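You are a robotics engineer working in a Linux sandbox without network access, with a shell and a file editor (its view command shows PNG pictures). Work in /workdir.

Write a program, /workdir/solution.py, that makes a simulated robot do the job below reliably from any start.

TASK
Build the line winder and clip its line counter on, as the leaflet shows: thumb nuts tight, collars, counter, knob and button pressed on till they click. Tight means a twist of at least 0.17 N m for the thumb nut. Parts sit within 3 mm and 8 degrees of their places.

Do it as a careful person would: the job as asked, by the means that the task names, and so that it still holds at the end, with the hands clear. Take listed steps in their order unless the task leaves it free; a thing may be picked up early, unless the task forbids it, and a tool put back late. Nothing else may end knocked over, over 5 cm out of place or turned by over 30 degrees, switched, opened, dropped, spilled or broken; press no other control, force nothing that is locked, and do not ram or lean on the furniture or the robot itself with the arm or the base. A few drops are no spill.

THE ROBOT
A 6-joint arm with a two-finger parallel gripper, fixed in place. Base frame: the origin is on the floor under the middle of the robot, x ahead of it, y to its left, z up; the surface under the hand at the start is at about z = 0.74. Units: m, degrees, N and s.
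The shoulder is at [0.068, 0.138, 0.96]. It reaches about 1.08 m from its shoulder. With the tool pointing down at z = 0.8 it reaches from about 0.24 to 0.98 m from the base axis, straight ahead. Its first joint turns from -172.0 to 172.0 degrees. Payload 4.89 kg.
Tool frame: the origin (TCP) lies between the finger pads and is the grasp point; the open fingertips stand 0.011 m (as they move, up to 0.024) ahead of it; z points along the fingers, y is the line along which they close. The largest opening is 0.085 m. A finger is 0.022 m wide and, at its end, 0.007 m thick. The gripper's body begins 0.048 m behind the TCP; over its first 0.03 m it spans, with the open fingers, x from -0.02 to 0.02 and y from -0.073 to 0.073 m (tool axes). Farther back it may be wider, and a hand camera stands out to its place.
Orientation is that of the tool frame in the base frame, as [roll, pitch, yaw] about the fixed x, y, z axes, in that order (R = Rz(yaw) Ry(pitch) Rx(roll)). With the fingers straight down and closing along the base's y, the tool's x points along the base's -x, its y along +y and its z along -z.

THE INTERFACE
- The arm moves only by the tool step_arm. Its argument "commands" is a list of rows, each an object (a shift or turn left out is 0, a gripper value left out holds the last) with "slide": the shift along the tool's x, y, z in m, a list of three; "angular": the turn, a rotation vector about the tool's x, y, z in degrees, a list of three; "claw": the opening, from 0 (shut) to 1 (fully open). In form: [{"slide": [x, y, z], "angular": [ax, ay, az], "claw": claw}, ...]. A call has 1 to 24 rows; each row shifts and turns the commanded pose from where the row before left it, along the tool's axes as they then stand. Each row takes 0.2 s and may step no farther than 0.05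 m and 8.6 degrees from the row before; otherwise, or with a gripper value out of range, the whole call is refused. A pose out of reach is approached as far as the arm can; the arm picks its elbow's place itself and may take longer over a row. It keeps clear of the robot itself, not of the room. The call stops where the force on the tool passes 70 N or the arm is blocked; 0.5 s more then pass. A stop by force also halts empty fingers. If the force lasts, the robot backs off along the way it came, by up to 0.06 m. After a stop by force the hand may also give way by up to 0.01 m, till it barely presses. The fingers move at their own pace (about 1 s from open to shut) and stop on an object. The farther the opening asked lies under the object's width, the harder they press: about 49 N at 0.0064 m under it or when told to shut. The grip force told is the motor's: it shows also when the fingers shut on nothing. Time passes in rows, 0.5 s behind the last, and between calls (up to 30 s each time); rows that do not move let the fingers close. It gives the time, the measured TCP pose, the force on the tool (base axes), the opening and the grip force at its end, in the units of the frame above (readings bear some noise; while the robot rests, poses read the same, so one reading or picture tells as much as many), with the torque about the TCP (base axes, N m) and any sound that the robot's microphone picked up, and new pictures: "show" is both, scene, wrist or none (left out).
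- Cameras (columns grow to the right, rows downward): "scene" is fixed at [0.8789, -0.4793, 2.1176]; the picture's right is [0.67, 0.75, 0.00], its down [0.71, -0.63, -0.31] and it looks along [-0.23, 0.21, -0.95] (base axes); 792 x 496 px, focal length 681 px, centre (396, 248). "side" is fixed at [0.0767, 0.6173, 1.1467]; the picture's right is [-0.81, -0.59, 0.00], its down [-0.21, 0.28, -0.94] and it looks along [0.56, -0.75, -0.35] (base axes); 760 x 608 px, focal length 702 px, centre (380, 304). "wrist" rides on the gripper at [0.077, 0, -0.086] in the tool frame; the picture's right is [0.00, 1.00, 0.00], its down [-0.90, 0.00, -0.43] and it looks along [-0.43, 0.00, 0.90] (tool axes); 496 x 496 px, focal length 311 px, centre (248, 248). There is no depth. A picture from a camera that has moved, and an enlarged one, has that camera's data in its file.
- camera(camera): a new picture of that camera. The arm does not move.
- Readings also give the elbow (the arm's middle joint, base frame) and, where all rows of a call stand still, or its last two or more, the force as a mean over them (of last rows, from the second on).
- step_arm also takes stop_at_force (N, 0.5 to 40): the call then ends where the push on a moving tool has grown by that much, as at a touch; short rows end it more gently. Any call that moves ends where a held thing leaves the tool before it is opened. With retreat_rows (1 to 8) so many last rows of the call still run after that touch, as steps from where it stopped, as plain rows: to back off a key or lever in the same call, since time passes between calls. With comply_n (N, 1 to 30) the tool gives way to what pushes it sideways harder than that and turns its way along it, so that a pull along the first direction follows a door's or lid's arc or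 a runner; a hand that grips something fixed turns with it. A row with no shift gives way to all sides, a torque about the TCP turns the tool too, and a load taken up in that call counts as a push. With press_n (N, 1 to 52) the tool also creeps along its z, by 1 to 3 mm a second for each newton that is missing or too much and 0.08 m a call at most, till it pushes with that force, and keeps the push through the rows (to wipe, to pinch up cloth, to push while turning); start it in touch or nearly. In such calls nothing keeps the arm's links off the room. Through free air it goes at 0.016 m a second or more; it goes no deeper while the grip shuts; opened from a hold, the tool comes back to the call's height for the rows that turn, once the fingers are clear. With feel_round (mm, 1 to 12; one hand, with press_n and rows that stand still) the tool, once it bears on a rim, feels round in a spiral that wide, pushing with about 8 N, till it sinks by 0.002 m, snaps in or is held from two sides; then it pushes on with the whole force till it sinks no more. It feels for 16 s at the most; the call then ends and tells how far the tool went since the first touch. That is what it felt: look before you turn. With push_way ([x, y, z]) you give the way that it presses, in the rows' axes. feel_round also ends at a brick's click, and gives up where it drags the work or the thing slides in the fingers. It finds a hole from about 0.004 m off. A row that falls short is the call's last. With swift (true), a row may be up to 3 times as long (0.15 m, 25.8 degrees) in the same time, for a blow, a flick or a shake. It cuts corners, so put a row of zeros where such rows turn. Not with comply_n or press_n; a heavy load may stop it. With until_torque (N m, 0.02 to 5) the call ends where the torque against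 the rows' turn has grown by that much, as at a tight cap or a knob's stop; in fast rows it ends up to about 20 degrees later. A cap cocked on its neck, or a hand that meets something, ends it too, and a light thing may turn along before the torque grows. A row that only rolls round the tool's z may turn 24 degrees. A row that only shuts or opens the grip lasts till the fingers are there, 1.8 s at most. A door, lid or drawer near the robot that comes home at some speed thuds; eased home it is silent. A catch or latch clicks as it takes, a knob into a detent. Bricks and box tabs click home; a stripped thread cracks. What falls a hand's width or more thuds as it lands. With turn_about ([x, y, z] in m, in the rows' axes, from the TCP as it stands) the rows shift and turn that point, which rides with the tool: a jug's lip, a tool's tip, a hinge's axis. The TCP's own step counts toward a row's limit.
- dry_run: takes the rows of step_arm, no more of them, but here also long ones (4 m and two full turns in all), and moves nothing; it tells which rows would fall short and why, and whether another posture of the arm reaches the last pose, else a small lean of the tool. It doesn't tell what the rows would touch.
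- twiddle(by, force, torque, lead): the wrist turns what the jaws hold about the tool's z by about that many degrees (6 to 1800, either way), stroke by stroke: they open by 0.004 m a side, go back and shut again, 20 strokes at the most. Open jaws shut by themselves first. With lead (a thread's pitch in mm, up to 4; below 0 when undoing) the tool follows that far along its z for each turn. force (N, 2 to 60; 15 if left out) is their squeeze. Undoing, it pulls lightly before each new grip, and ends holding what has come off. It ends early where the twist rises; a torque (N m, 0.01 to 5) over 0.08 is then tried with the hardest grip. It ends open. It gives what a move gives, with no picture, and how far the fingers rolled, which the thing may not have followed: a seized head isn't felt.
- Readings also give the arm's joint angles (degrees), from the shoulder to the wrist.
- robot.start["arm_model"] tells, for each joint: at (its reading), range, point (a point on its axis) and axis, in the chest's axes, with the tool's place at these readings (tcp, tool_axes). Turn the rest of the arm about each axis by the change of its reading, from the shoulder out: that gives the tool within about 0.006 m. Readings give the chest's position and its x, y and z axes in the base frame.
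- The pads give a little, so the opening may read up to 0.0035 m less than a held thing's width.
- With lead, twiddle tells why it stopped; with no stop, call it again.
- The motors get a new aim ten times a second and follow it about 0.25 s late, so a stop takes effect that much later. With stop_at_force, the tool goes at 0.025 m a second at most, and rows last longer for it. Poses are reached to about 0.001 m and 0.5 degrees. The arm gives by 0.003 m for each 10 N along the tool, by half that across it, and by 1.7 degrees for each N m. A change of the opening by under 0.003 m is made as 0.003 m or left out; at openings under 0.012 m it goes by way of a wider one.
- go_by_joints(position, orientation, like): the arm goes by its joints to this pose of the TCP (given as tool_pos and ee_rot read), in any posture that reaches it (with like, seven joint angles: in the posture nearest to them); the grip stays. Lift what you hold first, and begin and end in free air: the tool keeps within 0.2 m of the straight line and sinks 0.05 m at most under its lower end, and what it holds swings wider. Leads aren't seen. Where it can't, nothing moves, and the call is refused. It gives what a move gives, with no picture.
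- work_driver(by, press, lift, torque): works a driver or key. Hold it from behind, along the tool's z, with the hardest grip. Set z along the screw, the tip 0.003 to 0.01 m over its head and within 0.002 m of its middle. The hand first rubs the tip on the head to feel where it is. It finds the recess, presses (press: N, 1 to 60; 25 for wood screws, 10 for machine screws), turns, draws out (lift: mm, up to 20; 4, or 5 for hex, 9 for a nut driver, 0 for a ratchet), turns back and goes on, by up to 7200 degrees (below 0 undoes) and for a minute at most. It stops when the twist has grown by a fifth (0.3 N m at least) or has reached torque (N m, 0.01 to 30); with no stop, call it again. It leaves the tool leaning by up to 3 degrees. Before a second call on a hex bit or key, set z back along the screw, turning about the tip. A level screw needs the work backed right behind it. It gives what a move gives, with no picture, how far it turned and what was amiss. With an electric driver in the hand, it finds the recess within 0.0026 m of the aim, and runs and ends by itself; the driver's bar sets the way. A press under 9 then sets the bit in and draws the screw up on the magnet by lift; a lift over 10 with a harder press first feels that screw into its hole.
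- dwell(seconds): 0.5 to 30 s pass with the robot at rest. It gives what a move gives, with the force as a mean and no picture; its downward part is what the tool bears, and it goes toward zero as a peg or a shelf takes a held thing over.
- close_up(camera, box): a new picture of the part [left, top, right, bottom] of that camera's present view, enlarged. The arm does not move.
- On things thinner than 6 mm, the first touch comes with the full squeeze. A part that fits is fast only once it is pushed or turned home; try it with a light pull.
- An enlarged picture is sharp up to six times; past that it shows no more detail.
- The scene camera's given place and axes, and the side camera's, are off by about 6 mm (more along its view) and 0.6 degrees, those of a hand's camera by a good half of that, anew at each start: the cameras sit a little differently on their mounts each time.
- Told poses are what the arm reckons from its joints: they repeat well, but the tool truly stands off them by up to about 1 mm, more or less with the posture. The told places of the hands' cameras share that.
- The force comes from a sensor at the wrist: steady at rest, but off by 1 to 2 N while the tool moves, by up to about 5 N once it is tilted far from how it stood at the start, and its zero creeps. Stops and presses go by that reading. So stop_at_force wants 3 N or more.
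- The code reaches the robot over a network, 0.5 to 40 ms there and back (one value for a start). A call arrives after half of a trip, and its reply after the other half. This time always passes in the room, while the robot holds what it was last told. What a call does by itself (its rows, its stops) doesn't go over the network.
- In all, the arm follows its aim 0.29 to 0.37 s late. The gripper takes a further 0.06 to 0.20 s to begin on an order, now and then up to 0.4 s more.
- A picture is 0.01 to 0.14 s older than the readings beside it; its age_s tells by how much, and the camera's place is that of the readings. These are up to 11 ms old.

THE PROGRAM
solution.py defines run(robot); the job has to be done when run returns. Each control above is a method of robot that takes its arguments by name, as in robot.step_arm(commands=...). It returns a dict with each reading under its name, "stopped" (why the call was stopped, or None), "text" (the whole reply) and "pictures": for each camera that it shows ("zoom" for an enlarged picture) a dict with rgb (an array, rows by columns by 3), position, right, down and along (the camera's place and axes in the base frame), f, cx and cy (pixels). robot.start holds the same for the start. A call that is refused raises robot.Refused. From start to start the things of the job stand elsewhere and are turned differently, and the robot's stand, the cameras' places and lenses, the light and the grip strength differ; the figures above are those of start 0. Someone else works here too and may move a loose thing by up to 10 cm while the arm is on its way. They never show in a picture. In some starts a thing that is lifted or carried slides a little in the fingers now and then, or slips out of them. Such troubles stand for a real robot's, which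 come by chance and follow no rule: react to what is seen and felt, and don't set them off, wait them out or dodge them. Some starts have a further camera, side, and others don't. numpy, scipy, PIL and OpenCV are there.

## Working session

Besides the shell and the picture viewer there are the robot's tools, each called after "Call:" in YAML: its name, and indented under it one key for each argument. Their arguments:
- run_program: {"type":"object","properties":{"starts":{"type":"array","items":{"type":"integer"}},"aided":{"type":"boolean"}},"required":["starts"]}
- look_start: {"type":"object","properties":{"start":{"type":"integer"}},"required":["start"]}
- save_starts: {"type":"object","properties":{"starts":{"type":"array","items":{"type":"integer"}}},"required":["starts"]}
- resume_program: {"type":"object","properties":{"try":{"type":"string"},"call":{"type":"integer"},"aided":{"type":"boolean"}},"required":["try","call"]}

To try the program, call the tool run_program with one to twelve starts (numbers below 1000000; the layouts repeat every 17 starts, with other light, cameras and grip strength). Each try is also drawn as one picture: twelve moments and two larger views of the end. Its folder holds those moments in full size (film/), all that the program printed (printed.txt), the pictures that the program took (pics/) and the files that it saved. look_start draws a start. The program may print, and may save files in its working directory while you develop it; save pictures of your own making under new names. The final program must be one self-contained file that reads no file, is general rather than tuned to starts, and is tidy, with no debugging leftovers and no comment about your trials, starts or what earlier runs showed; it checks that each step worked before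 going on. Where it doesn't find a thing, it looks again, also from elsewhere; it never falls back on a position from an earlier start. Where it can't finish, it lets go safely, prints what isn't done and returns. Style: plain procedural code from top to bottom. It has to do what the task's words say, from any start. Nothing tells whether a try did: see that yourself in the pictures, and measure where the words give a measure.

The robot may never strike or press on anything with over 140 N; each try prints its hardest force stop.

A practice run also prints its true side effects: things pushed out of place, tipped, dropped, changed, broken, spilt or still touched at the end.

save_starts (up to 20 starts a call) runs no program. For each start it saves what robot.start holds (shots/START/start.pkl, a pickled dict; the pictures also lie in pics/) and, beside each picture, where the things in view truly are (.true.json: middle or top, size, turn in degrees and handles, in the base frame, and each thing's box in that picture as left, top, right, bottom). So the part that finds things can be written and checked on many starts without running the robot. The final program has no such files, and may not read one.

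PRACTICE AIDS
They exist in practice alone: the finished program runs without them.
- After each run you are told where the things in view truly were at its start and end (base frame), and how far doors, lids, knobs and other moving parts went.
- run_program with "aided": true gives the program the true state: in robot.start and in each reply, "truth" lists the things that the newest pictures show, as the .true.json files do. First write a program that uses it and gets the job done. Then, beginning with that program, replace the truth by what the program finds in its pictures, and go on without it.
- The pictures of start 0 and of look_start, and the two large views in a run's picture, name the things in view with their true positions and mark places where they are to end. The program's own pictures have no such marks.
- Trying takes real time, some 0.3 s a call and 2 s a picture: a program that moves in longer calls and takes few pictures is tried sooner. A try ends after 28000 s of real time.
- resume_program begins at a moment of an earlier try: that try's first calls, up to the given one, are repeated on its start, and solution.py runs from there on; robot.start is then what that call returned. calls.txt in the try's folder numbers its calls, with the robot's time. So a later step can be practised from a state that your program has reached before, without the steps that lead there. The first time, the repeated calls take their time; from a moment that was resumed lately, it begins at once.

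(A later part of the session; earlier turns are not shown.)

```bash
cd /workdir; cat src/f_survey.py; cat dev/build.sh dev/res.sh dev/x7.py dev/hooks.py dev/ed.py dev/lg.sh
```

```text
# ---------------------------------------------------------------- finding the parts

# Tints as (log red/green, log blue/green), and the tints of the parts that are not just grey, black or white.
TINTS = {"wood": (0.25, -0.23), "grey": (-0.02, 0.02), "brass": (0.25, -0.7), "green": (-0.3, -0.5), "red": (0.75, -0.15),
         "blue": (-0.4, 0.5)}
COLOURS = {"axle upright": ("blue",), "thumb nut": ("brass",), "brass spacer": ("brass",), "jog button": ("green",),
           "braid spool": ("green", "grey"), "counter rail": ("red",), "drive disc": ("red",),
           "line counter": ("grey", "red"), "base": ("blue", "grey"), "leaflet": tuple(TINTS)}
RACKED = {
    "axle rack": {"braid spool": shift(2.85, 47.3, 49.7), "brake hub": shift(26.95, -26.6, 27.5),
                  "felt washer": shift(26.95, -74.6, 23.6), "brass spacer": shift(-41.05, -23.6, 15.5),
                  "axle collar": shift(-40.95, -73.6, 18.8)},
    "shaft rack": {"drive disc": shift(-23.95, -51.9, 28.5) @ turn(Z, -90), "line guide": shift(80.95, -4.95, 6),
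                   "take-up spool": shift(5.75, 41, 32.9) @ turn(Z, -90),
                   "shaft collar": shift(27.65, -52.2, 17.3) @ turn(Z, -90)},
}
TURNOVERS = {"thumb nut": (0, 180), "counter rail": (0, 90, 180, 270), "tool block": (0, 180), "speed knob": (0, 180),
             "jog button": (0, 180)}  # turns about y that hardly change a part's outline
SIDES = (0, 45, -45, 90, -90), (160, -160, -135, 135, -90)  # rolls of the wrist, for looks from either side
STOPS = np.array([(-190, 230, 0), (120, 230, 0), (120, -90, 0), (-190, -90, 0), (-190, -410, 0), (120, -410, 0)])


def beyond_stops(place):
    """How far a place lies outside the ring of stops from which the bench is surveyed."""
    return distance_to([box(STOPS.mean(0), np.ptp(STOPS, axis=0))], carry(inv(things["base"]), [place]) * (1, 1, 0))[0]


def tints_of(view):
    tones = np.log(cv2.GaussianBlur(view["rgb"], (0, 0), 1.1) + 6)
    return tones[..., ::2] - tones[..., 1:2]


def measure_cast(view):
    """The colour cast of the light and the camera, from the bench round the base."""
    rim = silhouette(view, [(things["base"], [box((-30, 0, 0), (280, 380, 1))])])
    tints = tints_of(view)[rim & ~silhouette(view, bodies() + view["hand"], 12)]
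    warmth = tints[:, 0] - tints[:, 1]
    state["cast"] = np.median(tints[warmth > np.percentile(warmth, 20)], axis=0) - TINTS["wood"]


def coloured(view, *names):
    """The pixels that are nearest to one of the named tints."""
    if "colours" not in view:
        tints = tints_of(view) - state["cast"]
        view["colours"] = np.argmin([np.linalg.norm(tints - tint, axis=2) for tint in TINTS.values()], axis=0)
    return np.isin(view["colours"], [list(TINTS).index(name) for name in names])


def colours_of(name):
    return set(COLOURS.get(kind_of(name), ("grey",)))


def own_colour(view, name):
    return coloured(view, *colours_of(name))


def bare(view):
    """The pixels that show the bare bench or the base's blue."""
    return coloured(view, "wood") | coloured(view, "blue") & silhouette(view, [(things["base"], SHAPES["base"])], 2)


def explained(view, dropped=None):
    """The pixels of the hand and of the known things. Left open are the base's tops, as a part may lie on them, and
    what has the colour of a dropped part on things of another colour."""
    def on_base(shape, swell=0.0):
        return silhouette(view, [(things["base"], shape)], swell)

    tops = (on_base([box((0, 0, 10), (184, 288, 0.1))]) & ~on_base(SHAPES["base"][1:], 3)
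            | on_base([box((43, 105.1, 71.6), (82, 74, 0.1))]) & ~on_base(SHAPES["base"][2:], 1.5))
    known = on_base(SHAPES["base"], 2) & ~tops | silhouette(view, bodies(("base",)), 1.5)
    if dropped:
        unlike = [name for name in things if not colours_of(name) & colours_of(dropped)]
        similar = silhouette(view, bodies(unlike + ["base"]), 1.5) | on_base(SHAPES["base"][1:], 2) & ("base" not in unlike) & ~tops
        known &= similar | ~own_colour(view, dropped)
    return known | silhouette(view, view["hand"], 3)


def fit_leaflet(pose, views):
    return refine(SHAPES["leaflet"], pose, views, (15, 15, 0.1, 0.1, 0.1, 3), bodies(("leaflet",)), reaches=(16, 11, 8, 5))[0]


def find_leaflet(views):
    """The leaflet leans behind the base, in the hand's way: find the sheet that hides the bench, with bench before it."""
    base, lean = things["base"], turn(Y, 28.6)
    sheet = carry(lean, list(itertools.product([0], range(-200, 201, 25), (15, 60, 110))))
    apron = np.array([(-15, y, 0) for y in range(-200, 201, 25)])
    points, weights = np.vstack([sheet, apron]), np.r_[np.ones(len(sheet)), np.full(len(apron), -3)]
    places = carry(base, list(itertools.product(range(90, 240, 10), range(-260, 300, 15), [0])))
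    yaws = [turn(Z, rotation_of(base)[2] + yaw) for yaw in range(-24, 25, 3)]
    if look_at(carry(base, (130, -20, 0)), 480, rolls=(163, -163, 135, -135, 90, -90), slants=(25, 40)):
        views = views + [photo()]
    scores = np.zeros((len(yaws), len(places)))
    for view in views:
        votes = np.pad(np.where(coloured(view, "wood"), -1, 1) * ~silhouette(view, bodies() + view["hand"], 6), 1)
        for row, yaw in zip(scores, yaws):
            spots = np.clip(pixels(view, places[:, None] + carry(yaw, points)) + 1.5, 0, len(votes) - 1).astype(int)
            row += votes[spots[..., 1], spots[..., 0]] @ weights / np.abs(weights).sum() / len(views)
    yaw, place = np.unravel_index(scores.argmax(), scores.shape)
    if scores.max() > 0.4:
        things["leaflet"] = fit_leaflet(shift(*places[place]) @ yaws[yaw] @ lean, views)
        report("leaflet", "", views[-1], SHAPES["leaflet"], things["leaflet"], scores.max(), [], base, base)


@functools.cache
def model_of(name):
    """A thing's shape; a rack's includes the parts that it holds."""
    shape = list(shape_of(name))
    for part, pose in RACKED.get(name, {}).items():
        for axis, centre, half, role in SHAPES[part]:
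            turned = np.abs(pose[:3, :3])
            shape.append((None if axis is None else turned[:, axis].argmax(), carry(pose, centre), turned @ half, role))
    return shape


@functools.cache
def resting(name, leaning=False):
    """The ways in which a thing can rest on a flat top, with its middle over the origin; its own way up first.

    With leaning, also the ways between them."""
    points, middle = surface_of(name), balance_of(model_of(name))
    faces, downs = [], [-Z]
    if name not in RACKED:
        tips = [turn(axis, angle)[:3, :3] for axis in (X, Y, Z) for angle in (-12, 12)]
        for *face, depth in sorted(ConvexHull(points - middle).equations, key=lambda face: -face[3]):
            if min(((points - middle) @ tip @ face).max() for tip in tips) > -depth - 0.1:
                faces.append(np.array(face))
    if leaning:
        faces += [unit(face) for face in itertools.product((0, 1, -1, 2, -2), repeat=3) if any(face)]
    for face in faces:
        if (alike(name)[:, :3, :3] @ face @ np.transpose(downs)).max() < np.cos(np.radians(20 if leaning else 25)):
            downs.append(face)
    poses = []
    for down in downs:
        pose = turn(unit(np.cross(down, -Z) + 1e-6 * X), angle_between(down, -Z))
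        low, high = carry(pose, points).min(0), carry(pose, points).max(0)
        poses.append((moved(pose, -np.r_[(low + high)[:2] / 2, low[2]]), high - low))
    return poses


def headings(name, rest, spacing):
    """A resting pose turned all round the vertical, in steps that move the thing's ends by about spacing."""
    if abs(rest[2, 1 if name in RINGS else 2]) > 0.99 and (name in RINGS or kind_of(name) in ROUND):
        return [rest]
    return [turn(Z, yaw) @ rest for yaw in np.arange(0, 360, np.clip(115 * spacing / size_of(model_of(name)), 3, 12))]


def likeness(view, name, pose, seen):
    """How well a thing at a pose accounts for the colours in and round its outline, among the seen pixels."""
    solid, own, covered = [(pose, model_of(name))], own_colour(view, name), ~bare(view)
    inside, around = silhouette(view, solid) & seen, silhouette(view, solid, 7) & seen
    if (inside & own).sum() < 0.25 * max(inside.sum(), 1):
        return 0.0
    return (inside & covered).sum() / (inside | around & covered & own).sum()


def footing(view, spot):
    """The height of the top that a pixel shows: the motor's, the base's plate, a rack's, or else the bench."""
    for name, number in [("base", 1), ("base", 0)] + [(rack, 0) for rack in RACKED if rack in things]:
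        _, centre, half, _ = SHAPES[name][number]
        level = state["bench"] + centre[2] + half[2]
        if (np.abs(carry(inv(things[name]), on_level(view, spot, level + 5)) - centre)[:2] < half[:2]).all():
            return level
    return state["bench"]


def identify(whole, patch, names, dropped=None):
    """Enlarge a patch of a picture and fit each of the named things to it. Gives (score, name, pose) of the best."""
    spots = np.argwhere(patch)[:, ::-1]
    middle, hull = (spots.min(0) + spots.max(0)) / 2, cv2.convexHull(spots.astype(np.int32))[:, 0]
    levels = {footing(whole, spot) for spot in ([middle, *(hull + middle) / 2] if dropped else [middle])}
    outskirts = on_level(whole, hull, min(levels))
    view = photo(corners([box((0, 0, 0), np.ptp(outskirts, axis=0))], shift(*(outskirts.min(0) + outskirts.max(0)) / 2), 12))
    best, others, seen = (0.0, None, None), [] if dropped else bodies(), ~explained(view, dropped)
    for name, level in itertools.product(names, levels):
        shape, extent = model_of(name), norm(np.ptp(on_level(whole, hull, level), axis=0))
        for number, (rest, size) in enumerate(resting(name)[:None if dropped else 3 if name == "line counter" else 1]):
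            place = np.r_[on_level(whole, middle, level + min(size[2] / 2, 20))[:2], level]
            radius = 6 + 0.1 * extent + 0.5 * abs(extent - norm(size))
            tilt = 1.5 if number else 0.1
            for guess in search(shape, [moved(pose, place) for pose in headings(name, rest, 5.2)], view, radius, others, count=2):
                pose, fit = refine(shape, guess, [view], (5, 5, 0.2, tilt, tilt, 6), others, reaches=(6, 4, 2.5, 1.5, 1))
                score = fit * likeness(view, name, pose, seen) ** 2 * (0.9 if number else 1)
                best = max(best, (score, name, pose), key=lambda one: one[0])
    if best[1]:
        report("identify", best[1], view, model_of(best[1]), best[2], best[0], others, things["base"], things["base"])
    return best


def missing():
    """The things that have not been found, one of each kind."""
    racks = [rack for rack in RACKED if rack not in things]
    names = [step[0] for step in STEPS if step[0] not in things and not any(step[0] in RACKED[rack] for rack in racks)]
    return racks + list({kind_of(name): name for name in reversed(names)}.values())


def loose():
    """The parts that have been found and are not mounted yet."""
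    return [step[0] for step in STEPS if step[0] in things and step[0] not in state["mounted"]]


def forget(name, likely=None):
    """A part has to be found again: round where it was last, or at a likely pose."""
    say("forget", name)
    state["trails"][name] = things.pop(name), likely


def patches(view, further=0, dropped=None):
    """What the picture shows besides the bench and the known things: (pixels, area, place), the largest first."""
    strange = cv2.morphologyEx((~bare(view) & ~explained(view, dropped)).astype(np.uint8), cv2.MORPH_OPEN, np.ones((4, 4)))
    count, labels, _, middles = cv2.connectedComponentsWithStats(strange)
    fringe = cv2.dilate(silhouette(view, view["hand"], 3).astype(np.uint8), np.ones((5, 5))) > 0
    fringe[[0, -1]] = fringe[:, [0, -1]] = True
    found = []
    for label in range(1, count):
        patch, place = labels == label, on_level(view, middles[label], state["bench"])
        sight = place - view["pose"][:3, 3]
        if not (patch & fringe).any() and angle_between(sight, -Z) < 50 and beyond_stops(place) < 220 + further:
            depth = sight @ view["pose"][:3, 2]
            found.append((patch, patch.sum() * (depth / view["f"]) ** 2 * depth / norm(sight), place))
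    return sorted(found, key=lambda one: -one[1])


def suits(view, patch, area, name):
    """Whether a patch has about the colour and the size of a thing."""
    sides = np.sort(np.ptp(bounds(model_of(name)), axis=0))
    return (patch & own_colour(view, name)).sum() > 0.25 * patch.sum() and 0.25 * sides[0] < area / sides[1] < 2.2 * sides[2]


def note(name, pose):
    """Note where a thing is. A rack brings its parts along, and nothing else can stand where they do."""
    for part, place in RACKED.get(name, {}).items():
        for other in [other for other in things if apart(things[other], pose @ place)[0] < 30 and other != name]:
            del things[other]
        things[part] = pose @ place
    things[name] = pose


def review():
    """Take a picture from where the hand is, and note the missing things that it shows."""
    view = photo()
    tried, left = np.zeros(view["rgb"].shape[:2], bool), patches(view)
    while left:
        patch, area, _ = left.pop(0)
        names = [name for name in missing() if suits(view, patch, area, name)]
        if names and (patch & tried).sum() < 0.8 * patch.sum():
            score, name, pose = identify(view, patch, names)
            if score > (0.48 if name in RACKED else 0.33):
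                note(name, pose)
                left = patches(view)
            else:
                tried |= patch
    return view


def survey():
    """Look all round the base, and note the parts that lie there."""
    views = [review() for stop in STOPS if look_at(carry(things["base"], stop), 480, slants=(5, 20, 35))]
    if "leaflet" in things:
        things["leaflet"] = fit_leaflet(things["leaflet"], views)


# ---------------------------------------------------------------- finding a part again

def by_colour(name, place, distance, rolls, further):
    """Look at a place for patches in the colour of a part. Gives the poses at which it may lie."""
    if not look_at(place, distance, slants=(5, 20, 35), rolls=rolls):
        return []
    view, found = photo(), []
    for patch, area, _ in sorted(patches(view, further, name), key=lambda one: norm(one[2] - place)):
        if suits(view, patch, area, name) and len(found) < 5 and all(one[0] < 0.55 for one in found):
            found.append(identify(view, patch, [name], name))
    return [pose for score, _, pose in sorted(found, key=lambda one: -one[0])[:2] if score > 0.12]


def by_edges(name, host, rolls):
    """Comb a rack or the base, where a part's colour may not stand out, for its edges. Gives the likeliest poses."""
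    shape, plate = shape_of(name), SHAPES[host][:1]
    top = carry(things[host], (0, 0, bounds(plate)[1][2]))
    if not look_at(top, 380, slants=(10, 25, 40), rolls=rolls):
        return []
    view, others = photo(corners(plate, things[host], 25)), bodies()
    view["heeded"][silhouette(view, bodies((host,)) + view["hand"], 1.5)] = 0
    found = []
    for rest, _ in resting(name):
        for guess in search(shape, [moved(pose, top) for pose in headings(name, rest, 7)], view, size_of(plate) / 2, count=4):
            pose, fit = refine(shape, guess, [view], (5, 5, 1, 4, 4, 6), (), reaches=(6, 4, 2.5, 1.5))
            if clearance(carry(pose, skin(shape, 6))) > -8:
                found.append((fit, pose))
    found.sort(key=lambda one: -one[0])
    if found:
        report("comb", name, view, shape, found[0][1], found[0][0], others, things["base"], things["base"])
    places = [middle_of(shape, pose) for _, pose in found]
    return [pose for n, (fit, pose) in enumerate(found) if fit > 0.4 and all(norm(places[n] - other) > 15 for other in places[:n])][:2]


def near_sightings(name):
    """Poses at which a part may lie, from looks round where it was last."""
    if name not in state["trails"]:
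        return
    last, likely = state["trails"][name]
    if likely is not None and norm((last - likely)[:2, 3]) < 60:
        yield likely
    place = np.r_[last[:2, 3], state["bench"]]
    gaps = {host: distance_to(SHAPES[host], carry(inv(things[host]), [place]))[0] for host in ("base", *RACKED) if host in things}
    for rolls in SIDES:
        yield from by_colour(name, place, 330, rolls, 150)
    for rolls, host in itertools.product(SIDES, sorted(gaps, key=gaps.get)):
        if gaps[host] < 150:
            yield from by_edges(name, host, rolls)


def wide_sightings(name):
    """Poses at which a part may lie, from looks all round the base."""
    last = state["trails"].get(name, [things["base"]])[0][:3, 3]
    for stop in sorted(carry(things["base"], STOPS), key=lambda stop: norm(stop - last)):
        yield from by_colour(name, stop, 480, SIDES[0] + SIDES[1], 0)


def far_sightings(name):
    """Poses at which a part may lie, from looks from the other side and farther out."""
    for stop in [*STOPS * 1.5, *((-400, y, 0) for y in (-400, -100, 200))]:
        yield from by_colour(name, carry(things["base"], stop), 400, SIDES[1] + SIDES[0], 350)


def two_views(name, pose):
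    """Enlarged pictures of a part from two places side by side; fewer if the hand can't get there."""
    shape, pairs, views = shape_of(name), [], []
    for slants, side in (((25, 10), 55), ((40,), 55), ((25, 10, 40), 30)):
        stands = viewpoints(middle_of(shape, pose), 180 + size_of(shape), slants=slants, shares=(1, 1.3))
        pairs = pairs or [pair for pair in ([stand @ shift(0, -side, 0), stand @ shift(0, side, 0)] for stand in stands)
                          if all(reachable(stand, 2) and room(stand, OPEN) > 15 for stand in pair)]
    with contextlib.suppress(Blocked):
        for stand in max(pairs, key=lambda pair: min(0.8, *(in_sight(name, moved(pose, 4 * Z), one) for one in pair)), default=[]):
            travel(stand)
            views.append(photo(corners(shape, pose, 18)))
    return views


def right_way_up(name, pose, views):
    """Of a pose and those turned over that look much like it, the one whose edges show best. Holes count most."""
    shape, others, found = shape_of(name) + 3 * [piece for piece in shape_of(name) if piece[3] == MARK], bodies(), []
    pivot = pose @ shift(*balance_of(shape))
    for angle in TURNOVERS.get(kind_of(name), (0,)):
        turned, fit = refine(shape, nudged(pose, (0, 0, 0, 0, angle, 0), pivot), views, (2, 2, 2, 1, 1, 1), others, pivot, (3, 1.5, 1))
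        count = sum(len(visible_edges(shape, turned, view, others)[0]) for view in views)
        found.append(((fit - 0.45) * count, fit, turned))
    say("   ways up", [(round(a), round(b, 2)) for a, b, _ in found])
    return max(found, key=lambda one: one[0])[2]


def make_out(name, sighted):
    """Look at a part from two sides to see how it lies: as sighted, or higher up or leaning. Gives the fit and the pose."""
    shape, others = shape_of(name), bodies()
    middle, size = middle_of(shape, sighted), size_of(shape)
    if len(views := two_views(name, sighted)) < 2:
        return 0.0, None
    pose, fit = refine(shape, sighted, views, (3, 3, 0.7, 0.7, 0.7, 4), others, shift(*middle), (4, 2.5, 1.5, 1))
    found, sight = [(fit + 0.06, pose)], unit(middle - views[0]["pose"][:3, 3])
    report("as sighted", name, views[0], shape, pose, fit, others, things["base"], things["base"])
    if fit < 0.75:
        guesses = [turned for rest, _ in resting(name, True) for turned in headings(name, rest, 10)]
        guesses = [moved(guess, middle - middle_of(shape, guess)) for guess in guesses]
        for guess in [sighted] + search(shape, guesses, views[0], 10 + size / 8, count=12):
            for guess in search(shape, [guess], views[1], 25, plane=(sight, 0 * sight)):
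                pose, fit = refine(shape, guess, views, (3, 3, 3, 10, 10, 10), others, shift(*middle_of(shape, guess)),
                                   (3 + size / 20, 4, 2.5, 1.5, 1))
                found.append((fit, pose))
    pushable = [other for other in loose() if size_of(shape_of(other)) < 0.7 * size]
    for fit, pose in sorted(found, key=lambda one: -one[0]):
        points = carry(pose, surface_of(name))
        if clearance(points, pushable) > -5.5 and clearance(points) < 10 and in_sight(name, pose, tool()) > 0.3:
            if kind_of(name) in TURNOVERS and fit > 0.5:
                pose = right_way_up(name, pose, views)
            report("made out", name, views[1], shape, pose, fit, others, things["base"], things["base"])
            return fit, moved(pose, Z * max(0, state["bench"] - carry(pose, surface_of(name))[:, 2].min()))
    return 0.0, None


def find(name):
    """Look for a part near by, then ever farther. A doubtful find has to wait, and so has one that led nowhere before."""
    set_fingers(OPEN)
    best = 0.0, None
    for sightings, enough in ((near_sightings, 0.66), (wide_sightings, 0.55), (far_sightings, 0.7)):
        for sighted in sightings(name):
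            fit, pose = make_out(name, sighted)
            if pose is not None:
                fit -= 0.06 * sum(apart(pose, other)[0] < 5 for other in state["sighted"])
                best = max(best, (fit, pose), key=lambda one: one[0])
            if best[0] > 0.72:
                break
        if best[0] > enough:
            things[name] = best[1]
            state["sighted"].append(best[1])
            return
    raise Stuck(f"the {name} was not found")
#!/bin/bash
# usage: build.sh [devscript]
cd /workdir
if [ -n "$1" ]; then cat src/*.py dev/hooks.py "$@" > solution.py; else cat src/*.py > solution.py; fi
python3 -c "import ast;ast.parse(open('/workdir/solution.py').read())" && wc -l solution.py
cat src/*.py dev/hooks.py > dev/sol.py
#!/bin/bash
# res.sh run call last   |  res.sh none
cd /workdir
if [ "$1" = none ]; then f=None; else f="'$(cd runs; ls $1/ck_$(printf %04d $2)_* | tail -1)'"; fi
sed -i "s|^CK, LAST.*|CK, LAST = $f, ${3:-20}|" dev/x7.py; dev/build.sh dev/x7.py; grep ^CK dev/x7.py
def dev_run(robot):
    robot = Spy(robot); t0 = _time.process_time()
    try:
        if CK: restore(robot, '/workdir/runs/' + CK)
        else:
            begin(robot); find_leaflet([find_base()]); feel_bench(); calibrate(); checkpoint('cal'); survey()
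            say('missing', missing(), 'cpu', round(_time.process_time() - t0))
        for step in STEPS[:LAST]:
            if step[0] in state['mounted']: continue
            checkpoint(step[0]); mount(*step); say('DONE', step[0], state['reply']['time'], 'cpu', round(_time.process_time() - t0))
        checkpoint('end')
        look_at(carry(things['base'], (0, 0, 30)), 330, rolls=(160, -160, 135, -135), slants=(35,)); photo()
    except Stuck as e: say('STUCK', e); print('STUCK', e)
    stand_clear()
    print('mounted', len(state['mounted']))
run = dev_run
CK, LAST = None, 20

# ================= DEV HOOKS =================
import pickle, time as _time, os, sys
np.set_printoptions(precision=2, suppress=True, linewidth=160)
DEV = dict(calls=0, pics=0, n=0)

class Spy:
    def __init__(self, robot):
        self._r = robot; self.start = robot.start; self.Refused = robot.Refused
    def __getattr__(self, name):
        f = getattr(self._r, name)
        def g(**kw):
            DEV['calls'] += 1
            r = f(**kw)
            DEV['pics'] += len(r.get('pictures') or {})
            with open('log.txt', 'a') as o:
                k = {a: (b if a != 'commands' else len(b)) for a, b in kw.items()}
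                t = r.get('text', '')
                o.write(f"[{DEV['calls']}] {name} {k}\n" + ('' if name in ('camera', 'close_up') else '    ' + t.replace('\n', ' | ') + '\n'))
            return r
        return g

def log(*a):
    with open('log.txt', 'a') as o:
        print('##', *a, file=o)

def say(*a):
    a = [round(float(x), 2) if isinstance(x, float) else x for x in a]
    print(f"[{DEV['calls']}]", *a, file=open("say.txt", "a")); log(*a)

def checkpoint(label):
    keep = {k: v for k, v in state.items() if k not in ('robot', 'reply', 'hands')}
    pickle.dump((keep, dict(things), DEV['calls']), open(f"ck_{DEV['calls']:04d}_{label.replace(' ', '_')}.pkl", 'wb'))

def restore(robot, path):
    keep, th, DEV['calls'] = pickle.load(open(path, 'rb'))
    state.update(keep); things.clear(); things.update(th)
    state.update(robot=robot, reply=robot.start, hands={}, mounted=list(state['mounted']), balked=[])

def brief(pose, ref=None):
    p = pose if ref is None else inv(ref) @ pose
    return f"{p[:3, 3]} {rotation_of(p)}"

def overlay(view, items, label, blockers=()):
    img = np.ascontiguousarray(np.clip((view['rgb'] / 255) ** 0.75 * 255, 0, 255).astype(np.uint8)[..., ::-1])
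    cols = [(0, 255, 255), (255, 0, 255), (0, 255, 0), (255, 255, 0)]
    for i, (shape, pose) in enumerate(items):
        _, spots, _ = visible_edges(shape, pose, view, list(blockers), 6)
        for u, v in spots:
            cv2.circle(img, (int(round(u * 16)), int(round(v * 16))), 12, cols[i % 4], -1, cv2.LINE_AA, 4)
    DEV['n'] += 1
    cv2.putText(img, f"{DEV['calls']} {label}", (4, 14), 0, 0.45, (255, 255, 255), 1)
    os.makedirs('ov', exist_ok=True)
    cv2.imwrite(f"ov/{DEV['calls']:04d}_{DEV['n']:03d}_{label.split(':')[0].replace(' ', '_')}.jpg", img)

def slim(view):
    return dict({k: v for k, v in view.items() if k not in ('tones', 'maps', 'rgb')}, rgb=view['rgb'].astype(np.uint8))

def fat(view):
    rgb = view['rgb'].astype(np.float32)
    return dict(view, rgb=rgb, tones=cv2.GaussianBlur(np.log(rgb + 25), (0, 0), 0.9))

_photo = photo
def photo(points=None):
    view = _photo(points)
    os.makedirs('views', exist_ok=True)
    pickle.dump(dict(slim(view), tool=tool(), opening=opening()), open(f"views/{DEV['calls']:04d}.pkl", 'wb'))
    DEV['view'] = view
    return view

def report(what, name, view, shape, pose, fit, others, before, pivot=None):
    pivot = shift(*before[:3, 3]) if pivot is None else pivot
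    d = inv(pivot) @ pose @ inv(before) @ pivot
    say(what, name, 'fit %.2f' % fit, brief(d))
    overlay(view, [(shape, pose)], f"{what} {name}: {fit:.2f}", others)
def sub(path, old, new):
    s = open(path).read()
    assert s.count(old) == 1, (path, old[:60], s.count(old))
    open(path, 'w').write(s.replace(old, new))
def cut(path, start, end, new):
    s = open(path).read()
    i = s.index(start); j = s.index(end, i) if end else len(s)
    open(path, 'w').write(s[:i] + new + s[j:])
#!/bin/bash
# lg.sh run lo hi : compact log
awk -v a=$2 -v b=$3 '/^\[[0-9]+\]/{n=substr($1,2)+0} n>=a && n<=b' /workdir/runs/$1/log.txt | sed 's/| joint angles.*chest axes[^|]*//; s/| ft_torque[^|]*//; s/| mean force[^|]*//; s/; the commanded pose.*//; s/tool_pos: //; s/ee_rot: //; s/grip_width/w/; s/grasp_force/gf/; s/step_arm {.commands.:/s{/' | awk '/^\[/{printf "%s%s",(NR>1?"\n":""),$0; next} /^##/{printf "\n%s",$0; next} {printf "%s",$0}' | cut -c1-${4:-230}; echo
```

```bash
cd /workdir; grep -n "DONE" runs/024_start98/say.txt; awk '/DONE shaft collar/,/DONE counter shoe/' runs/024_start98/say.txt | cut -c1-170 | head -150
```

```text
24:[73] DONE axle upright 112.1 cpu 20
74:[191] DONE thumb nut 1 371.2 cpu 66
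112:[289] DONE thumb nut 2 662.2 cpu 80
120:[311] DONE brake hub 699.3 cpu 82
131:[341] DONE felt washer 746.2 cpu 84
139:[359] DONE braid spool 773.9 cpu 86
150:[389] DONE brass spacer 814.5 cpu 88
158:[408] DONE axle collar 841.9 cpu 89
168:[432] DONE drive disc 877.9 cpu 91
176:[453] DONE take-up spool 907.1 cpu 93
187:[480] DONE shaft collar 940.8 cpu 95
302:[743] DONE counter rail 1355.3 cpu 140
322:[797] DONE thumb nut 3 1472.8 cpu 148
513:[1162] DONE thumb nut 4 3366.8 cpu 246
521:[1183] DONE counter shoe 3402.4 cpu 249
539:[1222] DONE line counter 3474.6 cpu 266
547:[1243] DONE tool block 3507.8 cpu 269
555:[1263] DONE line guide 3539.3 cpu 271
566:[1288] DONE speed knob 3575.5 cpu 273
579:[1318] DONE jog button 3615.6 cpu 275
[480] DONE shaft collar 940.8 cpu 95
[485] locate counter rail fit 0.97 [-0.15  2.56 -0.08] [-0.   -0.03 -0.01]
[489] gripped counter rail 22.1 21.7 [ 0.  -0.1 -0.3] 40.8
[493] in hand counter rail fit 0.91 [ 0.44  0.18 -0.03] [ 0.09 -0.17  0.27]
[494] host counter rail fit 0.98 [ 0.09  0.05 -0.01] [ 0.   -0.   -0.04]
[496] early touch 11.28
[499] in hand counter rail fit 0.89 [-0.09 -0.3   0.09] [ 0.07 -0.93  0.09]
[500] host counter rail fit 0.98 [0.08 0.19 0.01] [-0.   -0.   -0.03]
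[502] early touch 11.27
[508] forget counter rail
[513] as sighted counter rail fit 0.84 [-259.2  -111.02   -0.26] [-0.05  0.27 44.58]
[513]    ways up [(346, 0.85), (-59, 0.38), (321, 0.87), (-84, 0.35)]
[513] made out counter rail fit 0.90 [-259.28 -111.11   -0.5 ] [-0.    0.34 44.57]
[516] locate counter rail fit 0.96 [-0.24  0.79 -0.1 ] [-0.   -0.07  0.16]
[519] gripped counter rail 22.1 21.7 [-0.3  0.3  0.2] 40.7
[522] in hand counter rail fit 0.61 [ 1.35 -0.02  0.54] [0.06 1.16 0.15]
[522] slid counter rail fit 0.86 [ 0.2  -0.04  3.11] [ 0.35 -0.37  0.45]
[523] host counter rail fit 0.98 [ 0.18  0.   -0.01] [-0.   -0.   -0.03]
[525] early touch 10.56
[528] in hand counter rail fit 0.89 [ 0.31  0.08 -0.22] [ 0.02 -0.55  0.01]
[529] host counter rail fit 0.98 [ 0.06  0.09 -0.01] [ 0.   -0.   -0.04]
[531] early touch 10.59
[537] forget counter rail
[542] as sighted counter rail fit 0.86 [-259.18 -110.92   -0.92] [-0.55  1.27 44.14]
[542]    ways up [(360, 0.87), (-55, 0.39), (339, 0.9), (-39, 0.4)]
[542] made out counter rail fit 0.92 [-259.42 -111.16   -1.58] [-0.41  1.53 44.04]
[545] locate counter rail fit 0.94 [-0.57  0.79 -0.21] [ 0.01 -0.02  0.16]
[549] gripped counter rail 22.1 21.7 [ 0.   0.1 -0.2] 40.8
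[550] LOST counter rail time: 1052.5 tool_pos: [0.5325, 0.0526, 0.7944] ee_rot: [-178.3, 0.0, 179.0] force: [-0.3, -0.1, -0.6] ft_torque: [0.0, -0.06, -0.02] grip_width: 
[552] forget counter rail
[557] as sighted counter rail fit 0.96 [-259.28 -111.39   -0.62] [-0.34  1.76 46.82]
[557]    ways up [(433, 0.95), (-55, 0.38), (397, 0.97), (-58, 0.38)]
[557] made out counter rail fit 1.02 [-259.27 -111.43   -0.67] [-0.34  1.63 46.85]
[560] locate counter rail fit 0.92 [-0.17  0.48 -0.22] [ 0.01 -0.04  0.12]
[563] gripped counter rail 22.1 21.7 [ 0.4 -0.1 -0.3] 41.0
[566] in hand counter rail fit 0.88 [0.39 0.12 0.42] [-0.01 -0.24  0.09]
[567] host counter rail fit 0.97 [ 0.3   0.19 -0.02] [-0.   -0.   -0.02]
[569] early touch 10.9
[572] in hand counter rail fit 0.94 [-0.08 -0.33  0.19] [ 0.01 -0.86 -0.05]
[573] host counter rail fit 0.98 [ 0.1  -0.05 -0.03] [ 0.   -0.   -0.01]
[575] early touch 10.72
[581] forget counter rail
[586] as sighted counter rail fit 0.88 [-260.1  -110.25   -0.58] [-0.2   1.14 44.99]
[586]    ways up [(349, 0.85), (-55, 0.39), (375, 0.94), (-219, 0.18)]
[586] made out counter rail fit 0.94 [-259.79 -110.06   13.  ] [  68.29 -164.6     0.97]
[589] locate counter rail fit 0.44 [-5.47 -0.29 -0.02] [0.   0.01 0.49]
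[589] forget counter rail
[593] identify counter rail fit 0.86 [-259.69 -109.84   -0.07] [   0.03    0.03 -134.73]
[597] as sighted counter rail fit 0.97 [-260.01 -110.27   -0.38] [  -1.87   -0.31 -135.04]
[597]    ways up [(446, 0.97), (-59, 0.38), (399, 0.97), (-64, 0.37)]
[597] made out counter rail fit 1.03 [-260.   -110.35   -0.39] [  -2.09   -0.41 -135.03]
[600] locate counter rail fit 0.91 [-0.63  0.46 -0.24] [ 0.01 -0.03  0.15]
[604] gripped counter rail 22.1 21.7 [ 0.2  0.2 -0.2] 40.2
[607] in hand counter rail fit 0.88 [-0.12  0.04  0.16] [-0.02 -0.58  0.05]
[608] host counter rail fit 0.98 [ 0.34 -0.24  0.01] [-0.   -0.   -0.05]
[610] early touch 11.31
[613] in hand counter rail fit 0.93 [ 0.35 -0.24 -0.01] [ 0.02 -1.6  -0.11]
[614] host counter rail fit 0.97 [0.07 0.11 0.01] [ 0.   -0.   -0.03]
[616] early touch 11.14
[622] forget counter rail
[627] as sighted counter rail fit 0.95 [-259.57 -111.61   -0.58] [-0.4   1.45 44.98]
[627]    ways up [(426, 0.95), (-52, 0.39), (392, 0.96), (-40, 0.4)]
[627] made out counter rail fit 1.01 [-259.68 -111.74   -0.87] [-0.34  1.63 44.92]
[630] locate counter rail fit 0.91 [-0.49  0.55 -0.2 ] [ 0.01 -0.04  0.15]
[633] gripped counter rail 22.1 21.7 [-0.1 -0.1 -0.3] 40.8
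[636] in hand counter rail fit 0.89 [ 0.48 -0.07  0.35] [-0.03 -0.3   0.02]
[637] host counter rail fit 0.97 [0.   0.13 0.01] [-0.   -0.   -0.04]
[639] early touch 10.74
[642] in hand counter rail fit 0.93 [ 0.29  0.08 -0.1 ] [ 0.03 -2.65 -0.08]
[643] host counter rail fit 0.98 [0.14 0.1  0.01] [-0.   -0.   -0.05]
[645] early touch 10.78
[651] forget counter rail
[656] as sighted counter rail fit 0.85 [-259.43 -111.95   -0.76] [-0.3   0.99 44.83]
[656]    ways up [(343, 0.85), (-46, 0.4), (347, 0.91), (-159, 0.25)]
[656] made out counter rail fit 0.91 [-259.21 -111.76   12.75] [  68.11 -164.77    1.12]
[659] locate counter rail fit 0.43 [ 1.32  0.87 -0.06] [-0.    0.01 -0.62]
[659] forget counter rail
[663] identify counter rail fit 0.89 [-259.11 -111.67   -0.1 ] [  -0.01    0.02 -134.89]
[667] as sighted counter rail fit 0.95 [-259.64 -112.14   -1.21] [  -1.77   -0.4  -135.13]
[667]    ways up [(414, 0.93), (-57, 0.38), (371, 0.93), (-103, 0.33)]
[667] made out counter rail fit 1.01 [-259.67 -112.22   -1.26] [  -2.02   -0.43 -135.15]
[670] identify counter rail fit 0.88 [-258.97 -111.75   -0.17] [ 0.    0.03 45.  ]
[675] as sighted counter rail fit 0.95 [-259.32 -111.97   -0.88] [-0.35  1.4  44.88]
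[675]    ways up [(416, 0.93), (-40, 0.4), (369, 0.93), (-185, 0.22)]
[675] made out counter rail fit 1.01 [-259.32 -112.06   -0.92] [-0.41  1.59 44.88]
[678] locate counter rail fit 0.91 [-0.67  0.39 -0.22] [ 0.01 -0.01  0.09]
[681] gripped counter rail 22.1 21.7 [-0.6 -0.2  0. ] 40.5
[684] in hand counter rail fit 0.87 [ 0.75 -0.08  0.23] [-0.02 -0.22  0.5 ]
[685] host counter rail fit 0.98 [ 0.19  0.3  -0.04] [ 0.   -0.   -0.04]
[687] early touch 10.29
[690] in hand counter rail fit 0.93 [-0.27 -0.07  0.33] [ 0.02 -1.65 -0.08]
[691] host counter rail fit 0.98 [ 0.08  0.17 -0.04] [ 0.   -0.   -0.02]
[693] early touch 9.66
[699] forget counter rail
[704] as sighted counter rail fit 0.93 [-259.74 -111.57   -0.74] [-0.28  1.41 44.98]
[704]    ways up [(408, 0.92), (-54, 0.39), (369, 0.93), (-117, 0.3)]
[704] made out counter rail fit 0.99 [-259.82 -111.72   -1.01] [-0.27  1.57 44.95]
[707] identify counter rail fit 0.86 [-259.07 -111.26   -0.06] [   0.03    0.02 -134.74]
[711] as sighted counter rail fit 0.90 [-260.19 -111.36   -1.69] [  -1.72   -0.38 -135.04]
[711]    ways up [(372, 0.88), (-48, 0.39), (335, 0.89), (-104, 0.33)]
[711] made out counter rail fit 0.96 [-260.28 -111.48   -1.9 ] [  -2.     -0.37 -135.08]
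[714] identify counter rail fit 0.89 [-259.16 -111.17   -0.17] [  -0.05    0.   -134.96]
[718] as sighted counter rail fit 0.97 [-259.48 -111.39   -0.32] [  -1.86   -0.36 -134.99]
[718]    ways up [(440, 0.96), (-80, 0.35), (394, 0.96), (-138, 0.29)]
[718] made out counter rail fit 1.03 [-259.47 -111.46   -0.29] [  -2.03   -0.49 -134.96]
[721] locate counter rail fit 0.89 [-0.6   0.34 -0.23] [ 0.01 -0.01  0.06]
[725] gripped counter rail 22.1 21.7 [-0.1 -0.1 -0.1] 41.1
[728] in hand counter rail fit 0.88 [ 0.   -0.09  0.33] [-0.05 -0.4   0.23]
[729] host counter rail fit 0.98 [0.22 0.12 0.  ] [-0.   -0.   -0.03]
[731] early touch 9.19
[734] in hand counter rail fit 0.90 [0.01 0.05 0.01] [ 0.   -1.08 -0.05]
[735] host counter rail fit 0.98 [ 0.33  0.05 -0.04] [ 0.   -0.   -0.01]
[738] try 0 0 in 3.08 [  0.44   0.23 -21.92] [ 0.28 -0.23 -0.01] [-0.3  0.  -0.7]
[739]    slid 0.02 [-0.4 -0.2 -1. ]
[743] seated counter rail fit 0.95 [0.04 0.39 0.97] [-0.1   0.12  0.2 ]
[743] DONE counter rail 1355.3 cpu 140
[746] locate thumb nut 3 fit 0.65 [-1.41  0.23 -0.04] [-0.01  0.   -0.  ]
[750] gripped thumb nut 3 24.0 23.6 [-0.2 -0.2  0. ] 40.5
[753] in hand thumb nut 3 fit 0.76 [-0.33  0.19 -0.06] [0.04 0.24 0.  ]
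[754] host thumb nut 3 fit 0.90 [ 0.91 -0.23  0.04] [-0.    0.01  0.04]
[759] try 0 0 in 4.23 [ 0.69  0.41 -6.76] [0.13 0.03 0.1 ] [-1.  -0.5 -0.3]
[760]    slide stop 5.67 [0.5 0.3 0.2]
[762]    slid 5.67 [-0.5 -0.2  0.5]
[770]    turn 0 5.0 -120.0 120.0 False [0.02, -0.08, 0.01] [-0.4 -0.2 -0.2] 28.8
[772]    turn 0 4.3 -120.0 120.0 False [-0.02, -0.01, 0.02] [ 0.2  0.1 -0.3] 28.8
[774]    turn 0 3.7 -120.0 120.0 False [0.03, -0.07, 0.01] [-0.3 -0.3 -0.2] 28.8
[776]    turn 0 3.0 -120.0 120.0 False [-0.01, -0.05, 0.01] [-0.2 -0.1 -0.2] 28.8
[778]    turn 0 2.3 -120.0 120.0 False [0.01, -0.07, 0.01] [-0.3 -0.1  0. ] 28.8
[780]    turn 0 1.7 -120.0 120.0 False [-0.01, -0.09, 0.0] [-0.4  0.1  0. ] 28.8
[782]    turn 0 1.0 -120.0 120.0 False [0.03, -0.13, 0.0] [-0.7 -0.2 -0.1] 28.8
[784]    turn 0 0.3 -120.0 120.0 False [-0.03, -0.05, 0.0] [-0.2  0.2 -0.3] 28.8
[786]    turn 0 -0.3 -120.0 120.0 False [-0.05, -0.1, 0.01] [-0.5  0.3 -0.8] 29.3
[787]    turn 0 -1.0 -120.0 120.0 stopped in row 6: the torque grew by the amount asked; the commanded pose is now the measured one [0.01, -0.1, -0.24] [-0.7  0.2  0. ] 2
[793]    turn 1 -1.0 -120.0 120.0 stopped in row 7: the torque grew by the amount asked; the commanded pose is now the measured one [-0.04, -0.06, -0.28] [-1.   0.1 -0.4]
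[797] seated thumb nut 3 fit 0.74 [-0.5  -0.78  0.17] [-0.12 -0.21  0.  ]
[797] DONE thumb nut 3 1472.8 cpu 148
[802] locate thumb nut 4 fit 0.68 [-1.    0.92 -0.02] [ 0.01  0.01 -0.  ]
[806] gripped thumb nut 4 24.0 23.6 [-0.4 -0.3  0.1] 41.0
[810] in hand thumb nut 4 fit 0.33 [-0.5   0.04 -0.04] [ 0.01 -0.1  -0.  ]
[810] slid thumb nut 4 fit 0.69 [0.05 0.14 7.35] [-0.11  0.14 -0.01]
[811] host thumb nut 4 fit 0.95 [ 0.47  0.17 -0.11] [-0.   -0.01 -0.08]
[814] try 0 0 in 4.31 [-0.4   0.31 -6.69] [ 0.11 -0.03 -0.  ] [-0.1 -0.1 -0.4]
[815]    slid 6.29 [-0.1  0.1  0.7]
[824]    turn 0 6.1 60 69 False [0.04, -0.1, 0.01] [-0.5 -0.2 -0.6] 28.8
[826]    turn 0 6.0 60 69 False [-0.03, -0.02, 0.0] [ 0.   0.2 -0.4] 28.8
[828]    turn 0 5.8 60 69 False [0.03, -0.01, 0.0] [ 0.1 -0.2 -0.6] 28.3
[830]    turn 0 5.7 60 69 False [0.04, -0.04, 0.01] [-0.1 -0.2 -0.1] 28.8
[832]    turn 0 5.5 60 69 False [0.02, -0.03, 0.0] [-0.1 -0.1 -0.4] 28.8
[834]    turn 0 5.4 60 69 False [0.03, -0.02, 0.01] [ 0.  -0.2 -0.3] 28.8
[836]    turn 0 5.2 60 69 False [0.06, -0.06, 0.01] [-0.2 -0.4 -0.4] 28.8
```

```bash
cd /workdir; awk '/DONE line counter/,/DONE tool block/' runs/024_start93/say.txt | cut -c1-170 | head -120
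```

```text
[594] DONE line counter 1086.3 cpu 97
[598] locate tool block fit 1.00 [-1.   -0.19 -0.04] [-0.02  0.02 -0.05]
[601] gripped tool block 24.0 23.7 [0.4 0.5 1.4] 43.0
[603] LOST tool block time: 1104.9 tool_pos: [0.5018, 0.4294, 0.8603] ee_rot: [180.0, 0.0, 164.2] force: [0.2, 0.2, 1.2] ft_torque: [-0.01, 0.05, -0.02] grip_width: 0.0 g
[605] forget tool block
[609] identify tool block fit 0.81 [ 14.55 190.26  11.83] [ 128.18   17.93 -112.36]
[613] as sighted tool block fit 0.64 [ 14.34 190.2   11.72] [ 124.98   16.82 -114.4 ]
[613]    ways up [(385, 0.96), (255, 0.64)]
[613] made out tool block fit 0.97 [  0.3  186.49  11.09] [-11.39  88.89  11.24]
[616] locate tool block fit 0.96 [-0.51  0.05  0.  ] [ 0.08 -0.04  0.2 ]
[619] gripped tool block 13.9 13.7 [ 0.7 -0.1  0.8] 42.6
[621] LOST tool block time: 1133.2 tool_pos: [0.5153, 0.4472, 0.8694] ee_rot: [179.0, -14.8, 149.7] force: [1.2, -0.6, -0.4] ft_torque: [0.1, 0.19, -0.01] grip_width: 0.0
[623] forget tool block
[628] as sighted tool block fit 0.12 [ -0.87 188.46  11.12] [-11.59  89.31  11.06]
[628] made out tool block fit 0.43 [ 12.27 181.68  26.44] [-138.14  -66.09   88.47]
[631] identify tool block fit 0.69 [ 32.06 184.34  13.58] [174.86  34.42   0.73]
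[635] as sighted tool block fit 1.00 [ 32.4  184.12  13.03] [176.16  35.25   0.41]
[635]    ways up [(413, 1.0), (157, 0.57)]
[635] made out tool block fit 1.06 [ 32.46 184.13  12.97] [176.41  35.35  -0.09]
[638] locate tool block fit 0.76 [-0.07  2.15 -0.06] [-0.02 -0.01 -5.37]
[643] gripped tool block 24.0 23.7 [-0.6  2.3  2.2] 42.6
[650] forget tool block
[655] as sighted tool block fit 0.12 [-253.39 -160.9    24.21] [  13.11 -115.16  -26.52]
[655]    ways up [(396, 0.98), (146, 0.56)]
[655] made out tool block fit 0.97 [-270.22 -157.4    12.42] [   8.71 -179.04    0.72]
[658] locate tool block fit 1.00 [-0.79  0.39 -0.08] [0.   0.   0.36]
[662] gripped tool block 24.0 23.7 [ 2.2 -0.8  1.1] 43.2
[668] forget tool block
[673] as sighted tool block fit 0.22 [-263.87 -157.14   24.12] [129.3   -8.44  71.08]
[673]    ways up [(384, 1.0), (154, 0.58)]
[673] made out tool block fit 1.00 [-252.62 -170.94   12.76] [175.73 -35.32  -0.36]
[676] locate tool block fit 1.00 [-0.8   0.83 -0.15] [0.01 0.01 0.39]
[681] gripped tool block 24.0 23.7 [2.  0.8 0.6] 42.5
[687] forget tool block
[692] as sighted tool block fit 0.21 [-259.22 -154.64   23.9 ] [101.57  60.82 -39.85]
[692]    ways up [(386, 1.0), (145, 0.57)]
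[692] made out tool block fit 1.00 [-255.57 -173.27   13.9 ] [ 118.23 -134.85    0.15]
[696] locate tool block fit 0.99 [ 0.8   0.36 -0.07] [ 0.   -0.    0.22]
[699] gripped tool block 24.0 23.7 [0.3 2.9 1. ] 43.0
[705] forget tool block
[710] as sighted tool block fit 0.30 [-265.09 -160.42   24.01] [141.26   0.84  76.17]
[710]    ways up [(367, 0.97), (127, 0.55)]
[710] made out tool block fit 0.96 [-249.16 -167.2    12.7 ] [ -12.   -179.53    0.41]
[713] locate tool block fit 0.99 [-0.71  0.29 -0.01] [0.   0.   0.06]
[718] gripped tool block 24.0 23.7 [1.6 0.5 0.6] 42.6
[724] forget tool block
[729] as sighted tool block fit 0.25 [-256.95 -154.02   24.81] [111.06  62.   -47.95]
[729]    ways up [(377, 0.98), (156, 0.58)]
[729] made out tool block fit 0.97 [-259.49 -172.75   12.8 ] [147.66 101.42  -2.16]
[732] locate tool block fit 0.99 [-0.42  0.62 -0.12] [0.09 0.04 0.29]
[735] gripped tool block 37.9 37.7 [1.2 0.7 0.8] 42.8
[741] forget tool block
[746] as sighted tool block fit 0.32 [-263.93 -154.56   17.14] [ 44.87 108.17 -27.39]
[746]    ways up [(422, 0.96), (264, 0.63)]
[746] made out tool block fit 0.94 [-268.76 -150.42   11.49] [ 34.85  85.05 -35.15]
[749] locate tool block fit 0.99 [-0.57 -0.24 -0.21] [ 0.02 -0.1   0.07]
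[753] gripped tool block 37.9 37.7 [0.2 0.5 1.1] 42.5
[759] forget tool block
[764] as sighted tool block fit 0.30 [-265.56 -156.34    7.46] [ 13.31  34.33 -41.26]
[764]    ways up [(441, 0.99), (737, 0.97)]
[764] made out tool block fit 0.98 [-264.97 -156.68   -0.9 ] [ -0.05  -0.   -44.87]
[767] locate tool block fit 1.00 [-0.3   0.69  0.01] [0.01 0.   0.02]
[772] gripped tool block 24.0 23.7 [0.7 0.6 1.3] 43.0
[776] in hand tool block fit 1.00 [-0.02  0.08  0.06] [-0.02 -0.28  0.09]
[777] host tool block fit 0.98 [0.1  0.72 0.39] [ 0.01 -0.02  0.02]
[781] try 0 0 in 4.11 [ 0.05  0.2  -3.69] [-0.01  0.16 -0.15] [-0.1  0.5  0.5]
[782]    slid -0.31 [-0.6 -0.2  3.9]
[786] seated tool block fit 1.00 [-0.31  0.12  0.3 ] [0.05 0.08 0.26]
[786] DONE tool block 1394.1 cpu 150
```

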